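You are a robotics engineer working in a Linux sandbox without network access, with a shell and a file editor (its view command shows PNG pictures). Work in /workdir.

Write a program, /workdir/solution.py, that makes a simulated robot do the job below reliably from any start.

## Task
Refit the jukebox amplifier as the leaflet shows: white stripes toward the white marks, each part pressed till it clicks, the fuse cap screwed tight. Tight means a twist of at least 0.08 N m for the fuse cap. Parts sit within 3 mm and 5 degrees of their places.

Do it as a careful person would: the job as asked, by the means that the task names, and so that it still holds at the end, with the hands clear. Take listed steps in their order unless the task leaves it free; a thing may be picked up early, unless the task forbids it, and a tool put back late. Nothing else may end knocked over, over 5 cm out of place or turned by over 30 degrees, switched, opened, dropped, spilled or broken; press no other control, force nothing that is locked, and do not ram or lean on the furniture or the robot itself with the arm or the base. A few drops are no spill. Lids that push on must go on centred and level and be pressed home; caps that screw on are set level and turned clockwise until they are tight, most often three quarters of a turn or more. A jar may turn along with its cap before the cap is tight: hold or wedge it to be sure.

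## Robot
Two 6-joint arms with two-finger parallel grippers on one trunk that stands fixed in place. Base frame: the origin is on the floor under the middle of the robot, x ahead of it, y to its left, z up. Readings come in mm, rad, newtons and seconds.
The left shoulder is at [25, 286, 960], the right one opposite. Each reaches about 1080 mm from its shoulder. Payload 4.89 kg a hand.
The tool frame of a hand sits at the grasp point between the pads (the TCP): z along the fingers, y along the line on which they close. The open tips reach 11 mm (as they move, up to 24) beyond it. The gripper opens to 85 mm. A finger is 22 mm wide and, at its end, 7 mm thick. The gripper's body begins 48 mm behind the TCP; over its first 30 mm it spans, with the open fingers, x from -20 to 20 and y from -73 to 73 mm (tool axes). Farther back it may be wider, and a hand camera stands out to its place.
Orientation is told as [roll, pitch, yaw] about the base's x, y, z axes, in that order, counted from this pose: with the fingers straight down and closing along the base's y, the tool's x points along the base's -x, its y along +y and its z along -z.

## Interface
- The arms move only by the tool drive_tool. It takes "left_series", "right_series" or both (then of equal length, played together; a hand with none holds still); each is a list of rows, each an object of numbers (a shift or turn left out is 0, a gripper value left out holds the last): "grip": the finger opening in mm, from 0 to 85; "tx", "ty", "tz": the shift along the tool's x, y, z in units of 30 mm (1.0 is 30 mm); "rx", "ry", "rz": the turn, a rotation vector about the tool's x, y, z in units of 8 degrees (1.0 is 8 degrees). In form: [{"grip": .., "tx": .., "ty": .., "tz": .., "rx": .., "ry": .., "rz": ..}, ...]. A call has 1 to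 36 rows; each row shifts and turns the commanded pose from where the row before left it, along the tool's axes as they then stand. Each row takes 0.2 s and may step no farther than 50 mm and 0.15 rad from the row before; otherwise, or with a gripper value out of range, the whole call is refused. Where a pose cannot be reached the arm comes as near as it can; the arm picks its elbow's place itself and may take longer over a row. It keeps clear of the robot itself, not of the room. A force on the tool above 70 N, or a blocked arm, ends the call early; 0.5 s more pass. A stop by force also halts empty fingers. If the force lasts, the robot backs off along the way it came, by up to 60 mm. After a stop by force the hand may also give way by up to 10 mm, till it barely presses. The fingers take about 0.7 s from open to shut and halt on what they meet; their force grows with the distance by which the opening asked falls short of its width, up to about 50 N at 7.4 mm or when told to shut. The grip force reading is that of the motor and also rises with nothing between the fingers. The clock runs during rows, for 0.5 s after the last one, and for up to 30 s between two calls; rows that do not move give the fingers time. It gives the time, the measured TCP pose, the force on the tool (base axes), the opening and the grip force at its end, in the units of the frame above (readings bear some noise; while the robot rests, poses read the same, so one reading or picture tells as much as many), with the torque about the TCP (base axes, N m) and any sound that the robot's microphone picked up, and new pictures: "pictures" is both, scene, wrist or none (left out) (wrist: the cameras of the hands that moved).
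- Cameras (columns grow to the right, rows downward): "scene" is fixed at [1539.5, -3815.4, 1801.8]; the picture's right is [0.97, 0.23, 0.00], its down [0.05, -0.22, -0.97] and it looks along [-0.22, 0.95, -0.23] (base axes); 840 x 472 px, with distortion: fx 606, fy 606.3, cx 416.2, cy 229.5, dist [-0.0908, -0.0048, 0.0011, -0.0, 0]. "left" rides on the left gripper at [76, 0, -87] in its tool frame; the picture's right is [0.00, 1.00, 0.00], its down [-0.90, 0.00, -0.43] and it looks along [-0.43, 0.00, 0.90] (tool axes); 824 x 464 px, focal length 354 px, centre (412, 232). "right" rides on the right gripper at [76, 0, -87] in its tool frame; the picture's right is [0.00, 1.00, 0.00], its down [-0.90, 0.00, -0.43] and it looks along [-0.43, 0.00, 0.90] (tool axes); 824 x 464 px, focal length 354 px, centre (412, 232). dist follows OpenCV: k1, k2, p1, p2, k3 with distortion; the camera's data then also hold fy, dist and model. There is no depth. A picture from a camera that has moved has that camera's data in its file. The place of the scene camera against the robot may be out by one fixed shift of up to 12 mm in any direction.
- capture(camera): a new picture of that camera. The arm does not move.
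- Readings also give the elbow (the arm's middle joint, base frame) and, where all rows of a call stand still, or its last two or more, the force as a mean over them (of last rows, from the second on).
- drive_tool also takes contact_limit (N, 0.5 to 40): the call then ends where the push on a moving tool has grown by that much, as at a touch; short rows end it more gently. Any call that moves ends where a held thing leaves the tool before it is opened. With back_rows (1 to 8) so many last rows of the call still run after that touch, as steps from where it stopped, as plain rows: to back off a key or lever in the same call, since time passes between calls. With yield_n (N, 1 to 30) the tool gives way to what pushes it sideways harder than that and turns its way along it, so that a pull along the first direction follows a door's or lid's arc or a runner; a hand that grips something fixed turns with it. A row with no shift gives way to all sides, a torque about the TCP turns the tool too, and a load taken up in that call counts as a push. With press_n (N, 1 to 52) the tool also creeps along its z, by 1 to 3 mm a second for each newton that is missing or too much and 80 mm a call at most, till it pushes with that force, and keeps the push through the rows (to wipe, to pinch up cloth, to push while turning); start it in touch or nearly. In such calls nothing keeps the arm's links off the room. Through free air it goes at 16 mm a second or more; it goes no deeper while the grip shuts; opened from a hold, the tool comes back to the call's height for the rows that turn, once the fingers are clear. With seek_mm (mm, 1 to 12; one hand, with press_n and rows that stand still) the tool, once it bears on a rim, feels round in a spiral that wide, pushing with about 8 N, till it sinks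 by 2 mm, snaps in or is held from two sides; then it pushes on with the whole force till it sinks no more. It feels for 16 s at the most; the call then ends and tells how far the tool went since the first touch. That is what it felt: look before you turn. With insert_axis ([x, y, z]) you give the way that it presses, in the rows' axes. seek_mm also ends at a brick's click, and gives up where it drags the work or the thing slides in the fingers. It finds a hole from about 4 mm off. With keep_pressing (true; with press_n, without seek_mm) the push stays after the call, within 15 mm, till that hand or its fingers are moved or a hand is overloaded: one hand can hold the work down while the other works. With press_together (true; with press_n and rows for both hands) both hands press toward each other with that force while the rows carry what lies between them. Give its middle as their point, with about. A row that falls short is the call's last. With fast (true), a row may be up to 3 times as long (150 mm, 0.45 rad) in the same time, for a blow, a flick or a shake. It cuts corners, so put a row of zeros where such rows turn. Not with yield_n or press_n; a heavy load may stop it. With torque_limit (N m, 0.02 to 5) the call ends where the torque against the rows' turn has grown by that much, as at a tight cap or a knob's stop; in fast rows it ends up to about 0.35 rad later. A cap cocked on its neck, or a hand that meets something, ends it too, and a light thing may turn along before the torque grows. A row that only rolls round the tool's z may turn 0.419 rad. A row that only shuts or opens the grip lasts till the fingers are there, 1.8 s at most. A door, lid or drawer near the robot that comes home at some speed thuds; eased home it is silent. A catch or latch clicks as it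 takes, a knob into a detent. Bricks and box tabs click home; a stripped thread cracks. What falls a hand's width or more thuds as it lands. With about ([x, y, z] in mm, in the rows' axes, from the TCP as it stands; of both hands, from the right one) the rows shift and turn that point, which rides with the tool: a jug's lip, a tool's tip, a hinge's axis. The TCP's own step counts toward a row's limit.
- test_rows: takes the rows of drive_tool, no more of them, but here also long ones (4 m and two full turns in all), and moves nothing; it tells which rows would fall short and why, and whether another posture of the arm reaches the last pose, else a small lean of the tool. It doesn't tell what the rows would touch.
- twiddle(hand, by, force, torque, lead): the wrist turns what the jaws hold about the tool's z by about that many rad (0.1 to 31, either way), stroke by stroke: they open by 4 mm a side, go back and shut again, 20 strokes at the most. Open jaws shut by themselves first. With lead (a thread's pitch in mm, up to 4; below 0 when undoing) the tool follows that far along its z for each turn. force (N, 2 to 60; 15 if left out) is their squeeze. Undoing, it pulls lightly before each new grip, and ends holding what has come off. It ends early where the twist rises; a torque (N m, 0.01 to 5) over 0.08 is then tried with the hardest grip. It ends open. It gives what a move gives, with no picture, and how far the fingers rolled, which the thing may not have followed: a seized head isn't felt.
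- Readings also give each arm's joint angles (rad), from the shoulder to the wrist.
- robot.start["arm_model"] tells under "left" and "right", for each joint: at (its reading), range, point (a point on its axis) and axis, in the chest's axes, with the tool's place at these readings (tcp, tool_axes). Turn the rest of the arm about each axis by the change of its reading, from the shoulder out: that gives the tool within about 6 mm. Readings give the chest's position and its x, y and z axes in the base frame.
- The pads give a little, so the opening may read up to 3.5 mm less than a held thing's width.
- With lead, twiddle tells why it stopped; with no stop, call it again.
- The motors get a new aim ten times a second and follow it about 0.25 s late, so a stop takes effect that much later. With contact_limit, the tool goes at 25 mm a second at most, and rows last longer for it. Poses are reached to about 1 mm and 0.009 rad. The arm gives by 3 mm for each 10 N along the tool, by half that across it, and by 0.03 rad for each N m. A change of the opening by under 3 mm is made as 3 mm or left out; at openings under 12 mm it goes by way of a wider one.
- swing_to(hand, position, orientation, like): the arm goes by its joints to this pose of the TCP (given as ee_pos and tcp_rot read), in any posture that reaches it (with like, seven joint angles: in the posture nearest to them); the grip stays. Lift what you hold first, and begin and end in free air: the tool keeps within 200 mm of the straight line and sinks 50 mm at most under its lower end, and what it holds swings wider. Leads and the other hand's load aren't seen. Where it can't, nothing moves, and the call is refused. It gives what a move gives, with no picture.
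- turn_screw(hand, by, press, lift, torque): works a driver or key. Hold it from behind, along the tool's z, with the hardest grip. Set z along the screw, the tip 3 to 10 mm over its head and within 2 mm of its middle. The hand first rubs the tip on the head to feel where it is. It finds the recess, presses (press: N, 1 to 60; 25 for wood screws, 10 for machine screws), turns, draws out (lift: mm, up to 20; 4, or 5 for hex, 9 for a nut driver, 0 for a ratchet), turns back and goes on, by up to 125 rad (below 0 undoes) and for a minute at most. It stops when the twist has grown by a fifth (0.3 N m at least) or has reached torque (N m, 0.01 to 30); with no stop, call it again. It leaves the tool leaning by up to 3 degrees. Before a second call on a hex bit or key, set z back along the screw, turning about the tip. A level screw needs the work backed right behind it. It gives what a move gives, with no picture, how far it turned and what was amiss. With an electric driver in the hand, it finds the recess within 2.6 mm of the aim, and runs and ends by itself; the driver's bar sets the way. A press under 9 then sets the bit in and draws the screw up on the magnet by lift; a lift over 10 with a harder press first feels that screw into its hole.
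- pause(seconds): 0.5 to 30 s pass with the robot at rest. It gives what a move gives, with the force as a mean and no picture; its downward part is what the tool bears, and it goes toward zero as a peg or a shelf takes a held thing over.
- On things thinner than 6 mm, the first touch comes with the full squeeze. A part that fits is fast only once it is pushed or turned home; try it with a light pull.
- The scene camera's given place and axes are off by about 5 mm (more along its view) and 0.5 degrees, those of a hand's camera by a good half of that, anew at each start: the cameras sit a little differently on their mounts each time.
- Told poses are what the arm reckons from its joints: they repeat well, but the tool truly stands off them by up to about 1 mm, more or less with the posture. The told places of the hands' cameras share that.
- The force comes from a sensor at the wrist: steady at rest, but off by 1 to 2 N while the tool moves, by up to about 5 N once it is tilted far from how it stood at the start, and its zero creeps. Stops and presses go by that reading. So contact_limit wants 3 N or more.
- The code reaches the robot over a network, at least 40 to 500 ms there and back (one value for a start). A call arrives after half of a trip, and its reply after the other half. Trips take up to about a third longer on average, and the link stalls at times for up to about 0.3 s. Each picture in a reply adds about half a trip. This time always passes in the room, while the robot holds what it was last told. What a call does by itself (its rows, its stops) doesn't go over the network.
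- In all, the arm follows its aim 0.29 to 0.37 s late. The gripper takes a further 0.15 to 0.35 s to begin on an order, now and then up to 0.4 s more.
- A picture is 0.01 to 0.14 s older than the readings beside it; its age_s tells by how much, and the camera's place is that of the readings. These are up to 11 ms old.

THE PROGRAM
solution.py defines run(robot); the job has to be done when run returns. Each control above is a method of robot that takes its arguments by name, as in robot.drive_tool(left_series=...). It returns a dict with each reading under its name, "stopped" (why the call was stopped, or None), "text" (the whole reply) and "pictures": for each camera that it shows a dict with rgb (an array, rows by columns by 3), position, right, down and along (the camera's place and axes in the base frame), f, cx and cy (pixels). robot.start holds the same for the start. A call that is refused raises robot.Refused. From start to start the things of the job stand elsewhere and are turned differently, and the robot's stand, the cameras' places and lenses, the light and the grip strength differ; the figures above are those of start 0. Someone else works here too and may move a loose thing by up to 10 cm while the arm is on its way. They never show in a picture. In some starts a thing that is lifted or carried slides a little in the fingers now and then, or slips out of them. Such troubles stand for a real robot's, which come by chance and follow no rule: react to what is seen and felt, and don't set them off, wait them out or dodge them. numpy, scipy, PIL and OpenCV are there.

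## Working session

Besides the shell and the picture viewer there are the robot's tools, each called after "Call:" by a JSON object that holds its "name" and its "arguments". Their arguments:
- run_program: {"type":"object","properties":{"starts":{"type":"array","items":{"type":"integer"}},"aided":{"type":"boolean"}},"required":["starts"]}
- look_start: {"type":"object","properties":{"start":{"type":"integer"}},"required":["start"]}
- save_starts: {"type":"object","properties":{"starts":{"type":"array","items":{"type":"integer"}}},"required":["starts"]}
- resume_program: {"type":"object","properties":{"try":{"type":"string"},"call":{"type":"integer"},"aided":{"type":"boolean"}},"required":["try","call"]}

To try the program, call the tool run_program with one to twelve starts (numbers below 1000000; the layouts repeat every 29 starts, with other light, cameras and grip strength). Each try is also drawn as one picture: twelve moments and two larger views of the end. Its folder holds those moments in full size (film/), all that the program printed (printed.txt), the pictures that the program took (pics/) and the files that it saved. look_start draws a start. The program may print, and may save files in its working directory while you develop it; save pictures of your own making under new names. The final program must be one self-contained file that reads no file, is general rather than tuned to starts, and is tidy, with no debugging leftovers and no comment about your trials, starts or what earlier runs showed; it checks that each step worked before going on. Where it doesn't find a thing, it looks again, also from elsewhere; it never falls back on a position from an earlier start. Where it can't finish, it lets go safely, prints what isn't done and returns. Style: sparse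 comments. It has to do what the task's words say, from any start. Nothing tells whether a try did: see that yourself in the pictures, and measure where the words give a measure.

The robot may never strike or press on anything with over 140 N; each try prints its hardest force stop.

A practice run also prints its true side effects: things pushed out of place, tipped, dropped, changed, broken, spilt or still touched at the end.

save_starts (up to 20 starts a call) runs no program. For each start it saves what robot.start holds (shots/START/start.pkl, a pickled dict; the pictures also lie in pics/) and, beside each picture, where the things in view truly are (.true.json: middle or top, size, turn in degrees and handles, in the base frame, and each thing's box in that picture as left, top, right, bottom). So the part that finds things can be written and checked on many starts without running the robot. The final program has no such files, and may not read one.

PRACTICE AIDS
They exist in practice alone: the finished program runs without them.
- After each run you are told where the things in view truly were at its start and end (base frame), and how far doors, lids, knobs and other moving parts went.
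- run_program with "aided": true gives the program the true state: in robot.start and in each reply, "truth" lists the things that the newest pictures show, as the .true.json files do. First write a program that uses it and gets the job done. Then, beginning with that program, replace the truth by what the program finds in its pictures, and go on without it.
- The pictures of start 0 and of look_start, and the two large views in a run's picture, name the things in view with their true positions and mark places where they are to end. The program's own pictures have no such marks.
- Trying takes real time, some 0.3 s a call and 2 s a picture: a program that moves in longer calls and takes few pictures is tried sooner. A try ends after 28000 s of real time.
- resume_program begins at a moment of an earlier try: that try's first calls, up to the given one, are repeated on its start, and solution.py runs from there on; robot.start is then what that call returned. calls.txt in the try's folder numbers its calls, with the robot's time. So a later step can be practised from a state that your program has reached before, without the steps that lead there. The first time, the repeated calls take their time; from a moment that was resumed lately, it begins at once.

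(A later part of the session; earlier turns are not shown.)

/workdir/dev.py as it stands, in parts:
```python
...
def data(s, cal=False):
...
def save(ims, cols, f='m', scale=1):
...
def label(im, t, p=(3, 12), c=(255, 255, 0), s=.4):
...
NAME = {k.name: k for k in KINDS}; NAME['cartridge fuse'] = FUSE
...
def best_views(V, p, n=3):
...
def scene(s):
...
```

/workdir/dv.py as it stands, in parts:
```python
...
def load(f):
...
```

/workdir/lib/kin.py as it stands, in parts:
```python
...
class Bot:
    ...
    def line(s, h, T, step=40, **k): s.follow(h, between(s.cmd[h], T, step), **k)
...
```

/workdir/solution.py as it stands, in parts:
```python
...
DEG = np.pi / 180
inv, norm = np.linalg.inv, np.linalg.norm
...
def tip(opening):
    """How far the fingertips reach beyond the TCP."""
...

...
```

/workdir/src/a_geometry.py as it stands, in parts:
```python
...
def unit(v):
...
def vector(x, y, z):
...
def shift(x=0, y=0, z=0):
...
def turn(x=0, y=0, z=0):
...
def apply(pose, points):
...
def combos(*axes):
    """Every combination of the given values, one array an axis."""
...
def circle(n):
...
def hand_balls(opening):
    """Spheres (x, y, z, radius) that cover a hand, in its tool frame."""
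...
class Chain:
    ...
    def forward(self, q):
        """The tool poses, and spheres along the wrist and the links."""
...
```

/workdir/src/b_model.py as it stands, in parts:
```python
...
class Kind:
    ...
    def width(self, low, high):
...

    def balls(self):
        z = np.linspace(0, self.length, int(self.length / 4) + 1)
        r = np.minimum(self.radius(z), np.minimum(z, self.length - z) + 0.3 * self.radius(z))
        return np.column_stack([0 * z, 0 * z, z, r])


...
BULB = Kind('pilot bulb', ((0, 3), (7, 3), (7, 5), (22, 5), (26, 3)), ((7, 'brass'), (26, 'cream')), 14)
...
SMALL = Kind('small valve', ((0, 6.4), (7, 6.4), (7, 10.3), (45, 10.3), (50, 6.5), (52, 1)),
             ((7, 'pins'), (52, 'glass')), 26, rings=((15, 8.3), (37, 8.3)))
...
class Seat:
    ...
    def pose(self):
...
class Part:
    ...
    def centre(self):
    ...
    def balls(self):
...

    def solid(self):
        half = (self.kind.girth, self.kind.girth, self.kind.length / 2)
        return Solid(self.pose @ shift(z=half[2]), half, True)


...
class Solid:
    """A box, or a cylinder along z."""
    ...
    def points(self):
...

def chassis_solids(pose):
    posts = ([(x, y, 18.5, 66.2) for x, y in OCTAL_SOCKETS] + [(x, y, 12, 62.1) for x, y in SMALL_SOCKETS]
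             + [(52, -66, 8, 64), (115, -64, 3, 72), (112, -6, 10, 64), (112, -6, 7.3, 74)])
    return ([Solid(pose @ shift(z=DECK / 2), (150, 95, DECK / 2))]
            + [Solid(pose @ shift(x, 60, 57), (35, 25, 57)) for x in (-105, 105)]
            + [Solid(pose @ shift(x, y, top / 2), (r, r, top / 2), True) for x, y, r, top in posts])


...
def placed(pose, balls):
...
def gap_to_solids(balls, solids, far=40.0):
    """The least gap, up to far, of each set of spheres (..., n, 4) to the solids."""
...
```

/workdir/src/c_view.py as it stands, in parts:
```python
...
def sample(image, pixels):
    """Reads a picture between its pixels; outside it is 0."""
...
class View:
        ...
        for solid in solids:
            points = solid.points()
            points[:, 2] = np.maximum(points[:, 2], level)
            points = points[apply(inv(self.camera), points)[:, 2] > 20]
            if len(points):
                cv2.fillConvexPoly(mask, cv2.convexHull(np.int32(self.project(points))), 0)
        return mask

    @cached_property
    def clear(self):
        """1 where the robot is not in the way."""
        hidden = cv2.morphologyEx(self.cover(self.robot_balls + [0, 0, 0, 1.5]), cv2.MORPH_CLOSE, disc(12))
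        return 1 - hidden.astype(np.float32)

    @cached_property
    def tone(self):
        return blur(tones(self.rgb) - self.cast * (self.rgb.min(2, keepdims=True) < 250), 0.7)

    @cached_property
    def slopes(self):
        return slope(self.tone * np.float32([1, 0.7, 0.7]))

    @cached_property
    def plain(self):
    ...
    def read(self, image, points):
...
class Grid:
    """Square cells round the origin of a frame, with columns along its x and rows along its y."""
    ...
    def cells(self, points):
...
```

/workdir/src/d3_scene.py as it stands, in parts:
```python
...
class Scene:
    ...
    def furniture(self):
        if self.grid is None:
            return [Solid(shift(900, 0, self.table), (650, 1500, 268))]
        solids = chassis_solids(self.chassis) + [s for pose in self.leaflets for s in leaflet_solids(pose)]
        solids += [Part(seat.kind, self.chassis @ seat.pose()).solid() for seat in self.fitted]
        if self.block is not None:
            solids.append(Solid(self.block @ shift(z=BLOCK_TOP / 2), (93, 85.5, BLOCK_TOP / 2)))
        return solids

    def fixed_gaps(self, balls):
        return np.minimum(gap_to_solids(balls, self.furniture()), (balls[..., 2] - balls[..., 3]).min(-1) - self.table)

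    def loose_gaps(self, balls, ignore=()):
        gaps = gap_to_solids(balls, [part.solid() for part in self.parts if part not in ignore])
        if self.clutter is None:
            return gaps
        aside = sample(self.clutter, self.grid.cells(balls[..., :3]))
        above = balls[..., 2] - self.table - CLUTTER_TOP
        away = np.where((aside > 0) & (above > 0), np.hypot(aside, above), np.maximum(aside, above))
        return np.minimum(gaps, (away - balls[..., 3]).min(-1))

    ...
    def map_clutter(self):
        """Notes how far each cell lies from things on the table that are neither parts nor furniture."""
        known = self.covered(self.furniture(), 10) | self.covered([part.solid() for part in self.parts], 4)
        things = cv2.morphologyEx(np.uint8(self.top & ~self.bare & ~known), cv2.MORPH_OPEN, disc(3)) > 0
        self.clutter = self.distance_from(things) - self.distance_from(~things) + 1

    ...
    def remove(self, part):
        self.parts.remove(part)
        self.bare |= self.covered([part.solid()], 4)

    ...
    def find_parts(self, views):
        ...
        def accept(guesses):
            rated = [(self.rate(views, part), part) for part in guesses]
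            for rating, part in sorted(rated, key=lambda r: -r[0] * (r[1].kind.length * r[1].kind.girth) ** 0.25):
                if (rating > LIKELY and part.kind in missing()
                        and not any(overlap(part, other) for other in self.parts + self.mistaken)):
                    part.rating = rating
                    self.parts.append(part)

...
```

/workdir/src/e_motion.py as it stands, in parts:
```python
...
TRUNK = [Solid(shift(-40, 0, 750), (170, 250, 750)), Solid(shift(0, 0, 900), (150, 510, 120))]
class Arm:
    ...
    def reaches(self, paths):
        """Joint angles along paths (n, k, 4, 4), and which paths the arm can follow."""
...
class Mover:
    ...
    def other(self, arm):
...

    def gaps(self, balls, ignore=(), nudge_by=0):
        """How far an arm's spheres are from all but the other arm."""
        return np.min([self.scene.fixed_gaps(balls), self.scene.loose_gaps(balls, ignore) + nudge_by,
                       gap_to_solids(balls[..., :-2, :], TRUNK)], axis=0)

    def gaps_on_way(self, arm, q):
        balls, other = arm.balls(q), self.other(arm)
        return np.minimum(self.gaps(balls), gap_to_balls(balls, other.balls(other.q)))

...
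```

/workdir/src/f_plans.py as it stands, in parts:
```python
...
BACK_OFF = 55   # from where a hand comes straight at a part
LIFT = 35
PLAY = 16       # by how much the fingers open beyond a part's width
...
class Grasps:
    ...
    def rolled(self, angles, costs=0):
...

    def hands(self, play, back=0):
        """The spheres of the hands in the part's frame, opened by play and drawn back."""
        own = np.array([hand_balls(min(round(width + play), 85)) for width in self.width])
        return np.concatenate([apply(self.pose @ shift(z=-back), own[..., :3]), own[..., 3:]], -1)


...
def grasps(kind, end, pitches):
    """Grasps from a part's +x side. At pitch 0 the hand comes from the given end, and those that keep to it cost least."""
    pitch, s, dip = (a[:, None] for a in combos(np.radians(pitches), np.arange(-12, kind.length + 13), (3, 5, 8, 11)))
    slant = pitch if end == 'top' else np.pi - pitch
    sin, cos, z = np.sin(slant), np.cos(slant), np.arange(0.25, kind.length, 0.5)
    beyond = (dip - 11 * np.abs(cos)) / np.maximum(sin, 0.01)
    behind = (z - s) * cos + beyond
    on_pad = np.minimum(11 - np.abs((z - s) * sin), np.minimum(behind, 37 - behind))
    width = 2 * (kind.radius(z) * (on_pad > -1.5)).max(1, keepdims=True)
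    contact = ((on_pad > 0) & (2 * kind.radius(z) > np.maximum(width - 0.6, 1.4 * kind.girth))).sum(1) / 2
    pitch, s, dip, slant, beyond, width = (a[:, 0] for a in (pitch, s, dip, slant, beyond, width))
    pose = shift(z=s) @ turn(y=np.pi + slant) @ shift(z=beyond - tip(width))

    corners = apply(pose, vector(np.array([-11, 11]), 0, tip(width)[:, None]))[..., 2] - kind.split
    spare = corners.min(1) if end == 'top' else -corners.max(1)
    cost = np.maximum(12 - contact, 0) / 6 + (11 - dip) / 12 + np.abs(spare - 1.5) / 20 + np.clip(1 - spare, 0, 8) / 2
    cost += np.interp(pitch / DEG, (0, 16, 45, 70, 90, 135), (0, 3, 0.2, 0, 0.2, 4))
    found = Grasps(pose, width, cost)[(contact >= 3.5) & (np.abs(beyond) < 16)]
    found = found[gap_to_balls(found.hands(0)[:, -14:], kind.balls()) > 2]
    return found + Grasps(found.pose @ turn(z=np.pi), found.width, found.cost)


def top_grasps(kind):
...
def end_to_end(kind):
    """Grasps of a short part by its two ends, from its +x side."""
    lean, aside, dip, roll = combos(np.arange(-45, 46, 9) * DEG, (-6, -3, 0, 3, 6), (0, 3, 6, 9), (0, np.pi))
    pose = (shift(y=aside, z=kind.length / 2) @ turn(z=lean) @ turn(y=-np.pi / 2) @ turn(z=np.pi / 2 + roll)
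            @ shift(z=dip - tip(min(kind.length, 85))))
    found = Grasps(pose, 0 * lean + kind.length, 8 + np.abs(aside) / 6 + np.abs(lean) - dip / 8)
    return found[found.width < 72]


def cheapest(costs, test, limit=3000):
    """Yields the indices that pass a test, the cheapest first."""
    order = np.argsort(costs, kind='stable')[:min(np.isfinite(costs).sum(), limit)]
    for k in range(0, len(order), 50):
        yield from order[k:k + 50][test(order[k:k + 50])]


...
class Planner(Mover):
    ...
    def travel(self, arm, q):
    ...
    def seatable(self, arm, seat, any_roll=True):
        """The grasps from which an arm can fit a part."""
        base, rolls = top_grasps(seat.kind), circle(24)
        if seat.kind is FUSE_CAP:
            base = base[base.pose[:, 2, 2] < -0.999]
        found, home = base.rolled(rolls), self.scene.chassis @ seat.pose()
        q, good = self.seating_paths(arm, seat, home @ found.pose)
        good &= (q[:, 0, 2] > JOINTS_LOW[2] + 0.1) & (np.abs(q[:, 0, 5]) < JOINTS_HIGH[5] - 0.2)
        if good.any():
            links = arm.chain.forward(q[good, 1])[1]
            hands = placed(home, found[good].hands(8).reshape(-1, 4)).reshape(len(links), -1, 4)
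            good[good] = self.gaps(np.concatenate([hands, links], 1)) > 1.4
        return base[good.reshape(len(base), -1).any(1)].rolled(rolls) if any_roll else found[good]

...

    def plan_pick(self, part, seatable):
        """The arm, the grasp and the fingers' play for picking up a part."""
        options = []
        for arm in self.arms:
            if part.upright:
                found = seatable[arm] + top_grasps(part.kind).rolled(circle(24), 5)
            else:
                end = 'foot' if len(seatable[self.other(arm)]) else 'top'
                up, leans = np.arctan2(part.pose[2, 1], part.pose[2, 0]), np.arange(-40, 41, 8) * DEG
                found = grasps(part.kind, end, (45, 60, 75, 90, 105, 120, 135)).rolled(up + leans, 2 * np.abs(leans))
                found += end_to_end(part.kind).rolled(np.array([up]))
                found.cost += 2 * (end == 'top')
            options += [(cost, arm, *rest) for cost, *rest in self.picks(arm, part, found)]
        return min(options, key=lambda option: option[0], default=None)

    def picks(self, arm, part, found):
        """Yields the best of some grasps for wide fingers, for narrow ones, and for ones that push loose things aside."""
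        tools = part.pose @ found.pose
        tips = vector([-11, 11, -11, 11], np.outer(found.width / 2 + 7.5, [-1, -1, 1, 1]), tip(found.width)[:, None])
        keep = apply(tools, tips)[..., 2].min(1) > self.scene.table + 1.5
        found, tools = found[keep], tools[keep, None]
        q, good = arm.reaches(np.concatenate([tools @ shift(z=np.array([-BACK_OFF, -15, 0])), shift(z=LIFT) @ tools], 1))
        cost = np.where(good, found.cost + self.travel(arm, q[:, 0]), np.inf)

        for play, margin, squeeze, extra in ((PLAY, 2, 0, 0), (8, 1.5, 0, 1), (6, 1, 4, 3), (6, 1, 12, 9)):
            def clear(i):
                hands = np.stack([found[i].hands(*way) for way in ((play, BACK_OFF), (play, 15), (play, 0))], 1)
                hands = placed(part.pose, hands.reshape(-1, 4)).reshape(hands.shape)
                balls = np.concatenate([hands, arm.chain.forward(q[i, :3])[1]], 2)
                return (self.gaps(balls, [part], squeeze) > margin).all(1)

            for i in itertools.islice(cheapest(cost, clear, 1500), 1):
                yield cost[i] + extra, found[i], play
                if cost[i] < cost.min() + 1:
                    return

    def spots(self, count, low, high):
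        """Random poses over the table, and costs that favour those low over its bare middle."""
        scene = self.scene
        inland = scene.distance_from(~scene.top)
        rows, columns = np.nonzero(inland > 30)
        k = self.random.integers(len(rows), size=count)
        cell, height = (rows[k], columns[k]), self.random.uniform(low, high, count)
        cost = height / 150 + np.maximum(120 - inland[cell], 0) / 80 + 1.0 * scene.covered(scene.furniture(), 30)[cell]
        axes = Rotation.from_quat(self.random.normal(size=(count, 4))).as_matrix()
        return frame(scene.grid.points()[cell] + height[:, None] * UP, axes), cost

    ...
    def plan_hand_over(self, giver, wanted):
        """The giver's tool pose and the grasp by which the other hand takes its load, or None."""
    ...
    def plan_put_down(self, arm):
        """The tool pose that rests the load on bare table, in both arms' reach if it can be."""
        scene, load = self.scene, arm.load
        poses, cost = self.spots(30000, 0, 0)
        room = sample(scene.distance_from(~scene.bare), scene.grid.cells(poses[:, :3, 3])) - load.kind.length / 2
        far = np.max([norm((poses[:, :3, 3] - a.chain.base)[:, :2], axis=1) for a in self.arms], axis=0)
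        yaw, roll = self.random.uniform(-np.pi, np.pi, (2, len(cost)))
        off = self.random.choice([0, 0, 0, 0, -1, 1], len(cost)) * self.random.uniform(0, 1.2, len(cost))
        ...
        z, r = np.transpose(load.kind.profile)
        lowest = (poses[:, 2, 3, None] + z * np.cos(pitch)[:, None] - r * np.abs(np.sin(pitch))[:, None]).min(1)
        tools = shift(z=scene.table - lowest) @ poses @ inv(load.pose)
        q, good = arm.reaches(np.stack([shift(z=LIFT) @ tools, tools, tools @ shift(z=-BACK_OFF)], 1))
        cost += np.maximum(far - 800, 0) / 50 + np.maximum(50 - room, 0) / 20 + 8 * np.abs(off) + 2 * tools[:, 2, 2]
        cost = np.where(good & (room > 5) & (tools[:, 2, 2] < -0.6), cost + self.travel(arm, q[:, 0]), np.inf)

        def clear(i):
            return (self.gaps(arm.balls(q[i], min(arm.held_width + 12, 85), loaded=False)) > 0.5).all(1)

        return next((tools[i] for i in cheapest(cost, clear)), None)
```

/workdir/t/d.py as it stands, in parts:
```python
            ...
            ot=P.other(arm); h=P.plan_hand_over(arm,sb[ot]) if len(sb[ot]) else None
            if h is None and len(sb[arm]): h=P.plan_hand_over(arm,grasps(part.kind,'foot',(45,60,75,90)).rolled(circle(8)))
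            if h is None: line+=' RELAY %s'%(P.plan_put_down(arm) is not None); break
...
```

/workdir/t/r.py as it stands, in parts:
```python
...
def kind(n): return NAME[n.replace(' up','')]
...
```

```bash
cd /workdir && (./py t/d.py $(seq 0 14) > /tmp/d1.txt 2>&1 & ./py t/d.py $(seq 15 28) > /tmp/d2.txt 2>&1; wait); cat /tmp/d1.txt /tmp/d2.txt | sed 's/ t [0-9. ]*$//; s/show z[0-9]*//'
```

```text
1 small valve  [56, 56] l c14.6 p105 s 29 w21 play6 > p 16 s 37 w21 z63 seat  
2 pilot bulb   [28, 28] l c9.5 p105 s 17 w10 play6 RELAY True  
3 small valve  [56, 56] r c9.5 p105 s 13 w21 play6 > p  0 s 29 w21 z96 seat  
4 small valve  [56, 26] r c9.5 p105 s 13 w21 play6 > p  0 s 30 w21 z140 seat  
5 small valve  [56, 26] r c9.3 p 90 s 26 w52 play16 > p 90 s 14 w21 z81 > p 16 s 32 w21 z66 seat  
6 small valve  [56, 56] r c10.6 p 90 s 26 w52 play8 > p 16 s 31 w21 z94 seat  
6 capacitor    [106, 0] r c8.4 p 16 s 53 w34 play16 RELAY True  
6 output valve [79, 66] NO PICK [938.28 -36.74 745.9 ]
7 capacitor    [106, 106] NO PICK [896.78 -98.05 747.02]
8 small valve  [56, 56] r c9.1 p 90 s 29 w21 play6 > p120 s 14 w21 z71 > p  0 s 28 w21 z158 seat  
9 pilot bulb   [28, 28] r c9.5 p 90 s 13 w26 play16 > p 90 s 13 w10 z112 RELAY False  
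10 small valve  [56, 56] NO PICK [ 841.45 -151.57  739.82]
10 small valve  [56, 56] r c5.3 p105 s  2 w21 play6 > p  0 s 27 w21 z73 seat  
11 capacitor    [0, 106] r c6.3 p 75 s 65 w34 play6 > p120 s 35 w34 z63 > p  0 s 49 w34 z136 seat  
13 small valve  [56, 56] r c5.7 p 90 s 36 w21 play16 > p120 s 10 w21 z77 > p  0 s 28 w21 z106 seat  
14 pilot bulb   [28, 28] r c8.1 p 90 s 13 w26 play16 > p 90 s 13 w10 z77 RELAY False  
14 small valve  [56, 56] r c5.7 p 75 s 14 w21 play6 > p  0 s 32 w21 z80 seat  
14 small valve  [56, 56] r c10.9 p 90 s  8 w21 play6 > p  0 s 30 w21 z78 seat  
14 small valve  [56, 56] r c10.8 p 75 s 26 w21 play6 > p120 s 10 w21 z71 > p  0 s 28 w21 z65 seat  
17 pilot bulb   [28, 28] r c8.6 p 90 s 13 w26 play16 > p 90 s 13 w10 z89 RELAY False  
19 pilot bulb   [28, 28] r c6.8 p120 s 21 w10 play16 RELAY True  
19 small valve  [56, 56] NO PICK [ 812.98 -335.56  740.03]
20 pilot bulb   [0, 28] l c8.2 p 90 s 13 w26 play16 RELAY True  
20 small valve  [26, 56] r c6.3 p 90 s 38 w21 play16 > p120 s 13 w21 z73 > p  0 s 28 w21 z125 seat  
23 pilot bulb   [28, 28] NO PICK [758.63 -94.67 735.03]
23 small valve  [56, 56] NO PICK [ 810.89 -195.11  739.96]
23 capacitor    [106, 29] r c9.3 p105 s 36 w34 play6 > p  0 s 52 w34 z126 seat  
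24 small valve  [56, 26] NO PICK [1014.26 -114.62  739.96]
24 capacitor    [106, 106] r c6.1 p 75 s 35 w34 play6 > p  0 s 49 w34 z74 seat  
26 pilot bulb   [28, 28] r c8.2 p 90 s 13 w26 play16 > p 90 s 13 w10 z117 RELAY False  
26 small valve  [56, 56] r c5.1 p 90 s  3 w21 play6 > p  0 s 28 w21 z72 seat  
26 small valve  [56, 56] r c5.2 p105 s 14 w21 play6 > p  0 s 31 w21 z85 seat  
27 pilot bulb   [28, 28] r c8.1 p 90 s 13 w26 play16 > p 90 s 13 w10 z130 RELAY False  
27 small valve  [56, 56] r c6.1 p105 s 41 w21 play16 > p120 s 11 w21 z89 > p  0 s 28 w21 z96 seat  
27 small valve  [56, 56] r c5.6 p 90 s 31 w21 play16 > p120 s 14 w21 z71 > p  0 s 27 w21 z73 seat  
28 small valve  [56, 56] r c9.9 p 90 s 38 w21 play6 > p120 s 13 w21 z108 > p  0 s 31 w21 z91 seat  
```

```bash
cd /workdir && cat > t/e.py <<'EOF'
from dev import *
GT=pickle.load(open('data/gt.pkl','rb')); ims=[]
for s,c in ((6,[938,-37]),(7,[897,-98]),(10,[841,-151]),(19,[813,-335]),(23,[758,-95]),(23,[811,-195]),(24,[1014,-114]),(2,'bulb'),(1,None),(3,None),(4,None),(14,None)):
    V,T,C=data(s,True); V=[v for t,v in V if t!='calib']; S=scene(s); S.parts=[Part(NAME[g[0]],g[2]) for g in GT[s]]; S.top|=S.bare; S.map_clutter()
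    if c=='bulb': p=[p for p in S.parts if p.kind is BULB][0]
    elif c is None:
        sm=[p for p in S.parts if p.kind is SMALL]; p=min(sm,key=lambda p:min(S.loose_gaps(p.balls(),[p]),gap_to_solids(p.balls(),S.furniture())))
    else: p=min(S.parts,key=lambda p:norm(p.centre[:2]-c))
    g=Grid(shift(*p.centre[:2],S.table)@turn(z=-np.pi/2)@turn(x=np.pi),100,100,0.66); v=best_views(V,p.centre,1)[0]
    im=np.ascontiguousarray(v.read(v.rgb,g.points(-10))); cl=sample(S.clutter,S.grid.cells(g.points()))
    im[np.abs(cl)<0.4]=(255,128,0)
    for so in S.furniture(): cv2.polylines(im,[cv2.convexHull(np.int32(g.cells(so.points())))],True,(0,255,0))
    for q in S.parts: cv2.polylines(im,[cv2.convexHull(np.int32(g.cells(q.solid().points())))],True,(255,255,0) if q is p else (0,0,255))
    b=np.array([60,-420,0]); d=unit((b-p.centre)*[1,1,0]); cv2.line(im,np.int32(g.cells(p.centre+60*d)),np.int32(g.cells(p.centre+95*d)),(255,0,0),2)
    ims.append(label(im,'%d r=%.0f'%(s,norm((p.centre-b)[:2])),c=(255,0,0)))
save(ims,4)
EOF
./py t/e.py
```

```text
(no output)
```

View /workdir/view/m.png

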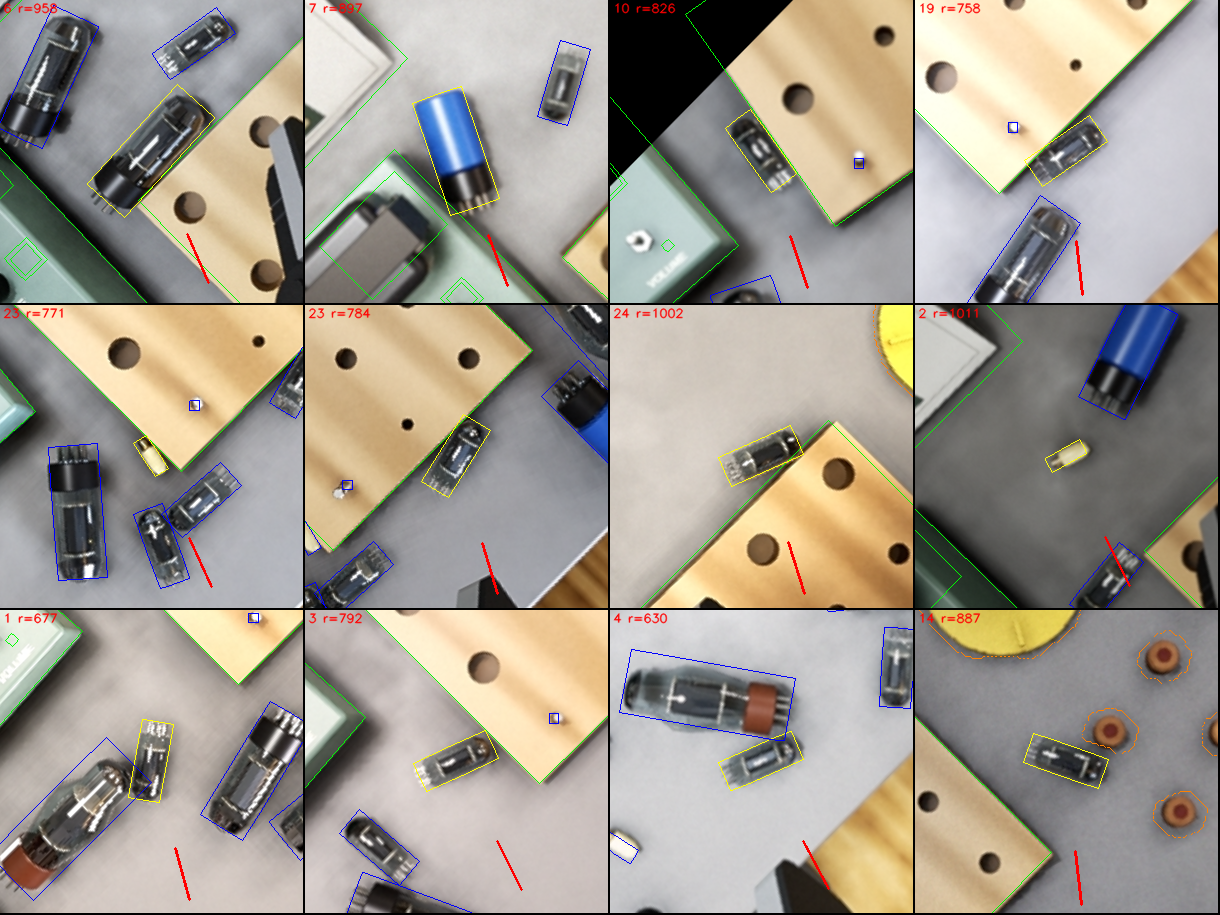

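```bash
cd /workdir && python - <<'EOF'
p='src/b_model.py'; s=open(p).read()
s=s.replace("""    def solid(self):
        half = (self.kind.girth, self.kind.girth, self.kind.length / 2)
        return Solid(self.pose @ shift(z=half[2]), half, True)
""","""    def solids(self):
        return [Solid(self.pose @ shift(z=(low + high) / 2), (radius, radius, (high - low) / 2), True)
                for low, high, radius in self.kind.drums]
""")
s=s.replace("""    def balls(self):
        z = np.linspace(0, self.length""","""    @cached_property
    def drums(self):
        \"\"\"The (z from, z to, radius) of cylinders that hold it.\"\"\"
        cuts = [0] + [end for end, _ in self.zones]
        return [(low, high, self.width(low + 0.01, high - 0.01) / 2) for low, high in zip(cuts, cuts[1:])]

    def balls(self):
        z = np.linspace(0, self.length""")
s=s.replace("def chassis_solids(pose):","def solids_of(parts):\n    return [solid for part in parts for solid in part.solids()]\n\n\ndef chassis_solids(pose):")
open(p,'w').write(s)
p='src/d3_scene.py'; s=open(p).read()
s=s.replace("solids += [Part(seat.kind, self.chassis @ seat.pose()).solid() for seat in self.fitted]","solids += solids_of(Part(seat.kind, self.chassis @ seat.pose()) for seat in self.fitted)")
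s=s.replace("[part.solid() for part in self.parts if part not in ignore]","solids_of(part for part in self.parts if part not in ignore)")
s=s.replace("[part.solid() for part in self.parts]","solids_of(self.parts)").replace("[part.solid()]","part.solids()")
s=s.replace("                    part.rating = rating\n","")
open(p,'w').write(s)
p='src/f_plans.py'; s=open(p).read()
a=s.index('    def plan_pick(self'); b=s.index('    def spots(self')
s=s[:a]+'''    def plan_pick(self, part, seatable):
        """The cost, the arm, the grasp and the fingers' play for picking up a part, or None."""
        options = []
        for arm in self.arms:
            if part.upright:
                found = seatable[arm] + top_grasps(part.kind).rolled(circle(24), 4)
            else:
                end = 'foot' if len(seatable[self.other(arm)]) else 'top'
                up, leans = np.arctan2(part.pose[2, 1], part.pose[2, 0]), np.arange(-40, 41, 5) * DEG
                found = grasps(part.kind, end, (45, 60, 75, 90, 105, 120, 135)).rolled(up + leans, 2 * np.abs(leans))
                found += end_to_end(part.kind).rolled(np.array([up]))
                found.cost += 2 * (end == 'top')
            options += [(cost, arm, *rest) for cost, *rest in self.picks(arm, part, found)]
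        return min(options, key=lambda option: option[0], default=None)

    def picks(self, arm, part, found):
        """Yields the best of some grasps for wide fingers, for narrow ones, and for ones that push loose things aside."""
        found = found[lowest_tip(part.pose @ found.pose, found.width) > self.scene.table + 0.4]
        tools = (part.pose @ found.pose)[:, None]
        q, good = arm.reaches(np.concatenate([tools @ shift(z=np.array([-BACK_OFF, -15, 0])), shift(z=LIFT) @ tools], 1))
        if not good.any():
            return
        found, q = found[good], q[good, :3]
        costs = found.cost + self.travel(arm, q[:, 0])
        for play, margin, squeeze, extra in ((PLAY, 2, 0, 0), (8, 1.5, 0, 1), (5, 1, 0, 2), (5, 1, 3.5, 4)):
            def clear(i):
                hands = np.stack([found[i].hands(play, back, part.pose) for back in (BACK_OFF, 15, 0)], 1)
                balls = np.concatenate([hands, arm.chain.forward(q[i])[1]], 2)
                return (self.gaps(balls, [part], squeeze, margin) > margin).all(1)

            tips = fingertips(part.pose @ found.pose, found.width + play)
            room = self.gaps(np.pad(tips, ((0, 0), (0, 0), (0, 1))), [part], squeeze, margin) > margin
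            for i in itertools.islice(cheapest(np.where(room, costs, np.inf), clear), 1):
                yield costs[i] + extra, found[i], play
                if costs[i] < costs.min() + 1:
                    return

'''+s[b:]
s=s.replace('''    def hands(self, play, back=0):
        """The spheres of the hands in the part's frame, opened by play and drawn back."""
        own = np.array([hand_balls(min(round(width + play), 85)) for width in self.width])
        return np.concatenate([apply(self.pose @ shift(z=-back), own[..., :3]), own[..., 3:]], -1)''','''    def hands(self, play, back=0, place=np.eye(4)):
        """The spheres of the hands round a part at a place, opened by play and drawn back."""
        own = np.array([hand_balls(min(round(width + play), 85)) for width in self.width])
        return np.concatenate([apply(place @ self.pose @ shift(z=-back), own[..., :3]), own[..., 3:]], -1)''')
s=s.replace('''            hands = placed(home, found[good].hands(8).reshape(-1, 4)).reshape(len(links), -1, 4)
            good[good] = self.gaps(np.concatenate([hands, links], 1)) > 1.4''','''            good[good] = self.gaps(np.concatenate([found[good].hands(8, 0, home), links], 1)) > 1.4''')
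s=s.replace("def cheapest(costs",'''def fingertips(tools, opening):
    """The corners of the fingers' ends."""
    x, side, thick = combos((-11, 0, 11), (-1, 1), (0, 7.5))
    opening = np.minimum(opening, 85)[..., None]
    return apply(tools, vector(x, side * (opening / 2 + thick), tip(opening)))


def lowest_tip(tools, opening):
    return fingertips(tools, opening)[..., 2].min(-1)


def cheapest(costs''')
s=s.replace("(3, 5, 8, 11)))","(2, 4, 7, 11)))").replace("(-6, -3, 0, 3, 6), (0, 3, 6, 9)","np.arange(-8, 9, 2), (0, 2, 4, 8)")
s=s.replace("8 + np.abs(aside) / 6 + np.abs(lean) - dip / 8)","8 + np.abs(aside) / 6 + np.abs(lean) - np.minimum(dip, 4) / 3)")
s=s.replace("(11 - dip) / 12 +","np.interp(dip, (2, 4, 11), (1.6, 0.6, 0)) +")
a=s.index("        tools = shift(z=scene.table - lowest)"); b=s.index("        def clear(i):\n            return (self.gaps(arm.balls(q[i], min(arm.held")
s=s[:a]+'''        tools = shift(z=scene.table - lowest) @ poses @ inv(load.pose)
        drop = np.maximum(scene.table + 1 - lowest_tip(tools, np.array([arm.held_width])), 0)
        tools = shift(z=drop) @ tools
        q, good = arm.reaches(np.stack([shift(z=LIFT) @ tools, tools, tools @ shift(z=-BACK_OFF)], 1))
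        cost += np.maximum(far - 800, 0) / 50 + np.maximum(50 - room, 0) / 20 + 8 * np.abs(off) + drop / 2 + 2 * tools[:, 2, 2]
        cost = np.where(good & (room > 5) & (tools[:, 2, 2] < -0.6), cost + self.travel(arm, q[:, 0]), np.inf)

'''+s[b:]
s=s.replace("loaded=False)) > 0.5).all(1)","loaded=False), floor=2) > 2).all(1)")
open(p,'w').write(s)
p='src/e_motion.py'; s=open(p).read()
a=s.index("    def gaps(self, balls"); b=s.index("    def gaps_on_way")
s=s[:a]+'''    def gaps(self, balls, ignore=(), squeeze=0, floor=0):
        """How far spheres are from all but the arms; loose things count as smaller by squeeze, the table as lower by floor."""
        return np.min([gap_to_solids(balls, self.scene.furniture()), gap_to_solids(balls[..., :-2, :], TRUNK),
                       (balls[..., 2] - balls[..., 3]).min(-1) - self.scene.table + floor,
                       self.scene.loose_gaps(balls, ignore) + squeeze], axis=0)

'''+s[b:]
open(p,'w').write(s)
p='src/d3_scene.py'; s=open(p).read()
a=s.index("    def fixed_gaps"); b=s.index("    def loose_gaps"); s=s[:a]+s[b:]
open(p,'w').write(s)
p='t/d.py'; s=open(p).read()
s=s.replace("    S.parts=[Part(NAME[g[0]],g[2]) for g in GT[s]]; S.top|=S.bare; S.map_clutter()","""    S.table=730; S.chassis[2,3]=730; S.grid.pose[2,3]=730; S.block[2,3]=730
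    S.parts=[Part(NAME[g[0]],g[2]) for g in GT[s]]; S.top|=S.bare; S.map_clutter()
    for p,g in zip(S.parts,GT[s]): p.pose[2,3]+=g[4]['centre'][2]-p.centre[2]""")
s=s.replace("h=P.plan_hand_over(arm,grasps(part.kind,'foot',(45,60,75,90)).rolled(circle(8)))","f=grasps(part.kind,'foot',(45,60,75,90)); h=P.plan_hand_over(arm,f[f.cost<f.cost.min()+1.5].rolled(circle(8)))")
open(p,'w').write(s)
EOF
(./py t/d.py $(seq 0 14) > /tmp/d1.txt 2>&1 & ./py t/d.py $(seq 15 28) > /tmp/d2.txt 2>&1; wait); cat /tmp/d1.txt /tmp/d2.txt | sed 's/show z[0-9]*//'
```

```text
1 small valve  [56, 56] r c6.5 p 90 s 44 w21 play16 > p105 s 13 w21 z99 > p  0 s 30 w21 z91 seat   t 0.4 6.6 0.8 0.2
2 pilot bulb   [26, 26] l c9.0 p105 s 19 w10 play8 RELAY True   t 0.2 0.4 0.4 0.2
3 small valve  [56, 56] r c5.7 p 90 s 34 w21 play16 > p120 s 11 w21 z97 > p  0 s 27 w21 z111 seat   t 0.4 3.9 0.7 0.2
4 small valve  [56, 26] l c4.8 p 90 s 12 w21 play5 > p 16 s 33 w21 z90 seat   t 0.1 3.2 0.2 0.3
5 small valve  [56, 26] r c9.1 p 90 s 26 w52 play16 > p 16 s 32 w21 z82 seat   t 0.3 0.1 0.6 0.2
6 small valve  [56, 56] r c4.6 p 75 s 14 w21 play16 > p  0 s 33 w21 z93 seat   t 0.5 1.9 0.3 0.2
6 capacitor    [104, 0] r c7.4 p 16 s 53 w34 play16 RELAY True   t 0.3 0.0 0.7 0.3
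7 capacitor    [104, 104] r c5.7 p 90 s 36 w34 play5 > p  0 s 53 w34 z133 seat   t 0.7 12.6 0.2 0.2
8 small valve  [56, 56] r c8.1 p105 s 32 w21 play5 > p120 s  8 w21 z84 > p  0 s 27 w21 z96 seat   t 0.5 0.5 1.0 0.2
9 pilot bulb   [26, 26] r c4.9 p 75 s  2 w10 play16 > p  0 s 18 w10 z134 seat   t 0.2 1.1 0.4 0.3
10 small valve  [56, 56] r c7.2 p 90 s 26 w52 play16 > p 90 s 14 w21 z146 > p  0 s 31 w21 z64 seat   t 0.6 1.0 1.0 0.2
10 small valve  [56, 56] r c4.9 p105 s  0 w21 play5 > p  0 s 29 w21 z53 seat   t 0.6 1.0 0.2 0.2
13 small valve  [56, 56] r c5.8 p 90 s 36 w21 play16 > p105 s 11 w21 z83 > p  0 s 29 w21 z103 seat   t 0.5 0.3 0.8 0.2
14 small valve  [56, 56] r c5.9 p 90 s 35 w21 play16 > p105 s 11 w21 z83 > p  0 s 27 w21 z85 seat   t 0.4 0.3 0.7 0.3
14 small valve  [56, 56] l c13.6 p 60 s 39 w21 play5 > p105 s 13 w21 z159 > p  0 s 29 w21 z73 seat   t 0.5 15.0 0.7 0.2
14 small valve  [56, 56] r c7.3 p 60 s  4 w21 play16 > p  0 s 32 w21 z79 seat   t 0.5 2.2 0.2 0.2
19 pilot bulb   [26, 26] r c6.3 p120 s 19 w10 play16 RELAY True   t 0.2 0.1 0.4 0.2
19 small valve  [56, 56] r c12.1 p 90 s 26 w52 play5 > p 16 s 32 w21 z88 seat   t 0.4 0.5 0.4 0.2
20 small valve  [26, 56] r c6.1 p 90 s 38 w21 play16 > p105 s 14 w21 z74 > p  0 s 32 w21 z83 seat   t 0.3 0.4 0.6 0.2
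23 pilot bulb   [26, 26] NO PICK [758.63 -94.67 735.  ]
23 small valve  [56, 56] r c8.6 p 90 s 26 w52 play16 > p 16 s 33 w21 z86 seat   t 0.5 0.6 0.5 0.3
23 capacitor    [104, 31] r c5.1 p 90 s 50 w34 play16 > p  0 s 49 w34 z93 seat   t 0.4 2.0 0.3 0.2
24 small valve  [56, 26] NO PICK [1014.26 -114.62  740.  ]
27 small valve  [56, 56] r c5.2 p 75 s 15 w21 play16 > p  0 s 33 w21 z95 seat   t 0.4 0.6 0.3 0.2
27 small valve  [56, 56] r c5.5 p 90 s 31 w21 play16 > p120 s 10 w21 z111 > p  0 s 27 w21 z80 seat   t 0.6 0.4 0.9 0.4
28 small valve  [56, 56] r c7.9 p105 s 43 w21 play8 > p105 s 12 w21 z74 > p  0 s 27 w21 z84 seat   t 0.6 0.3 0.8 0.2
```

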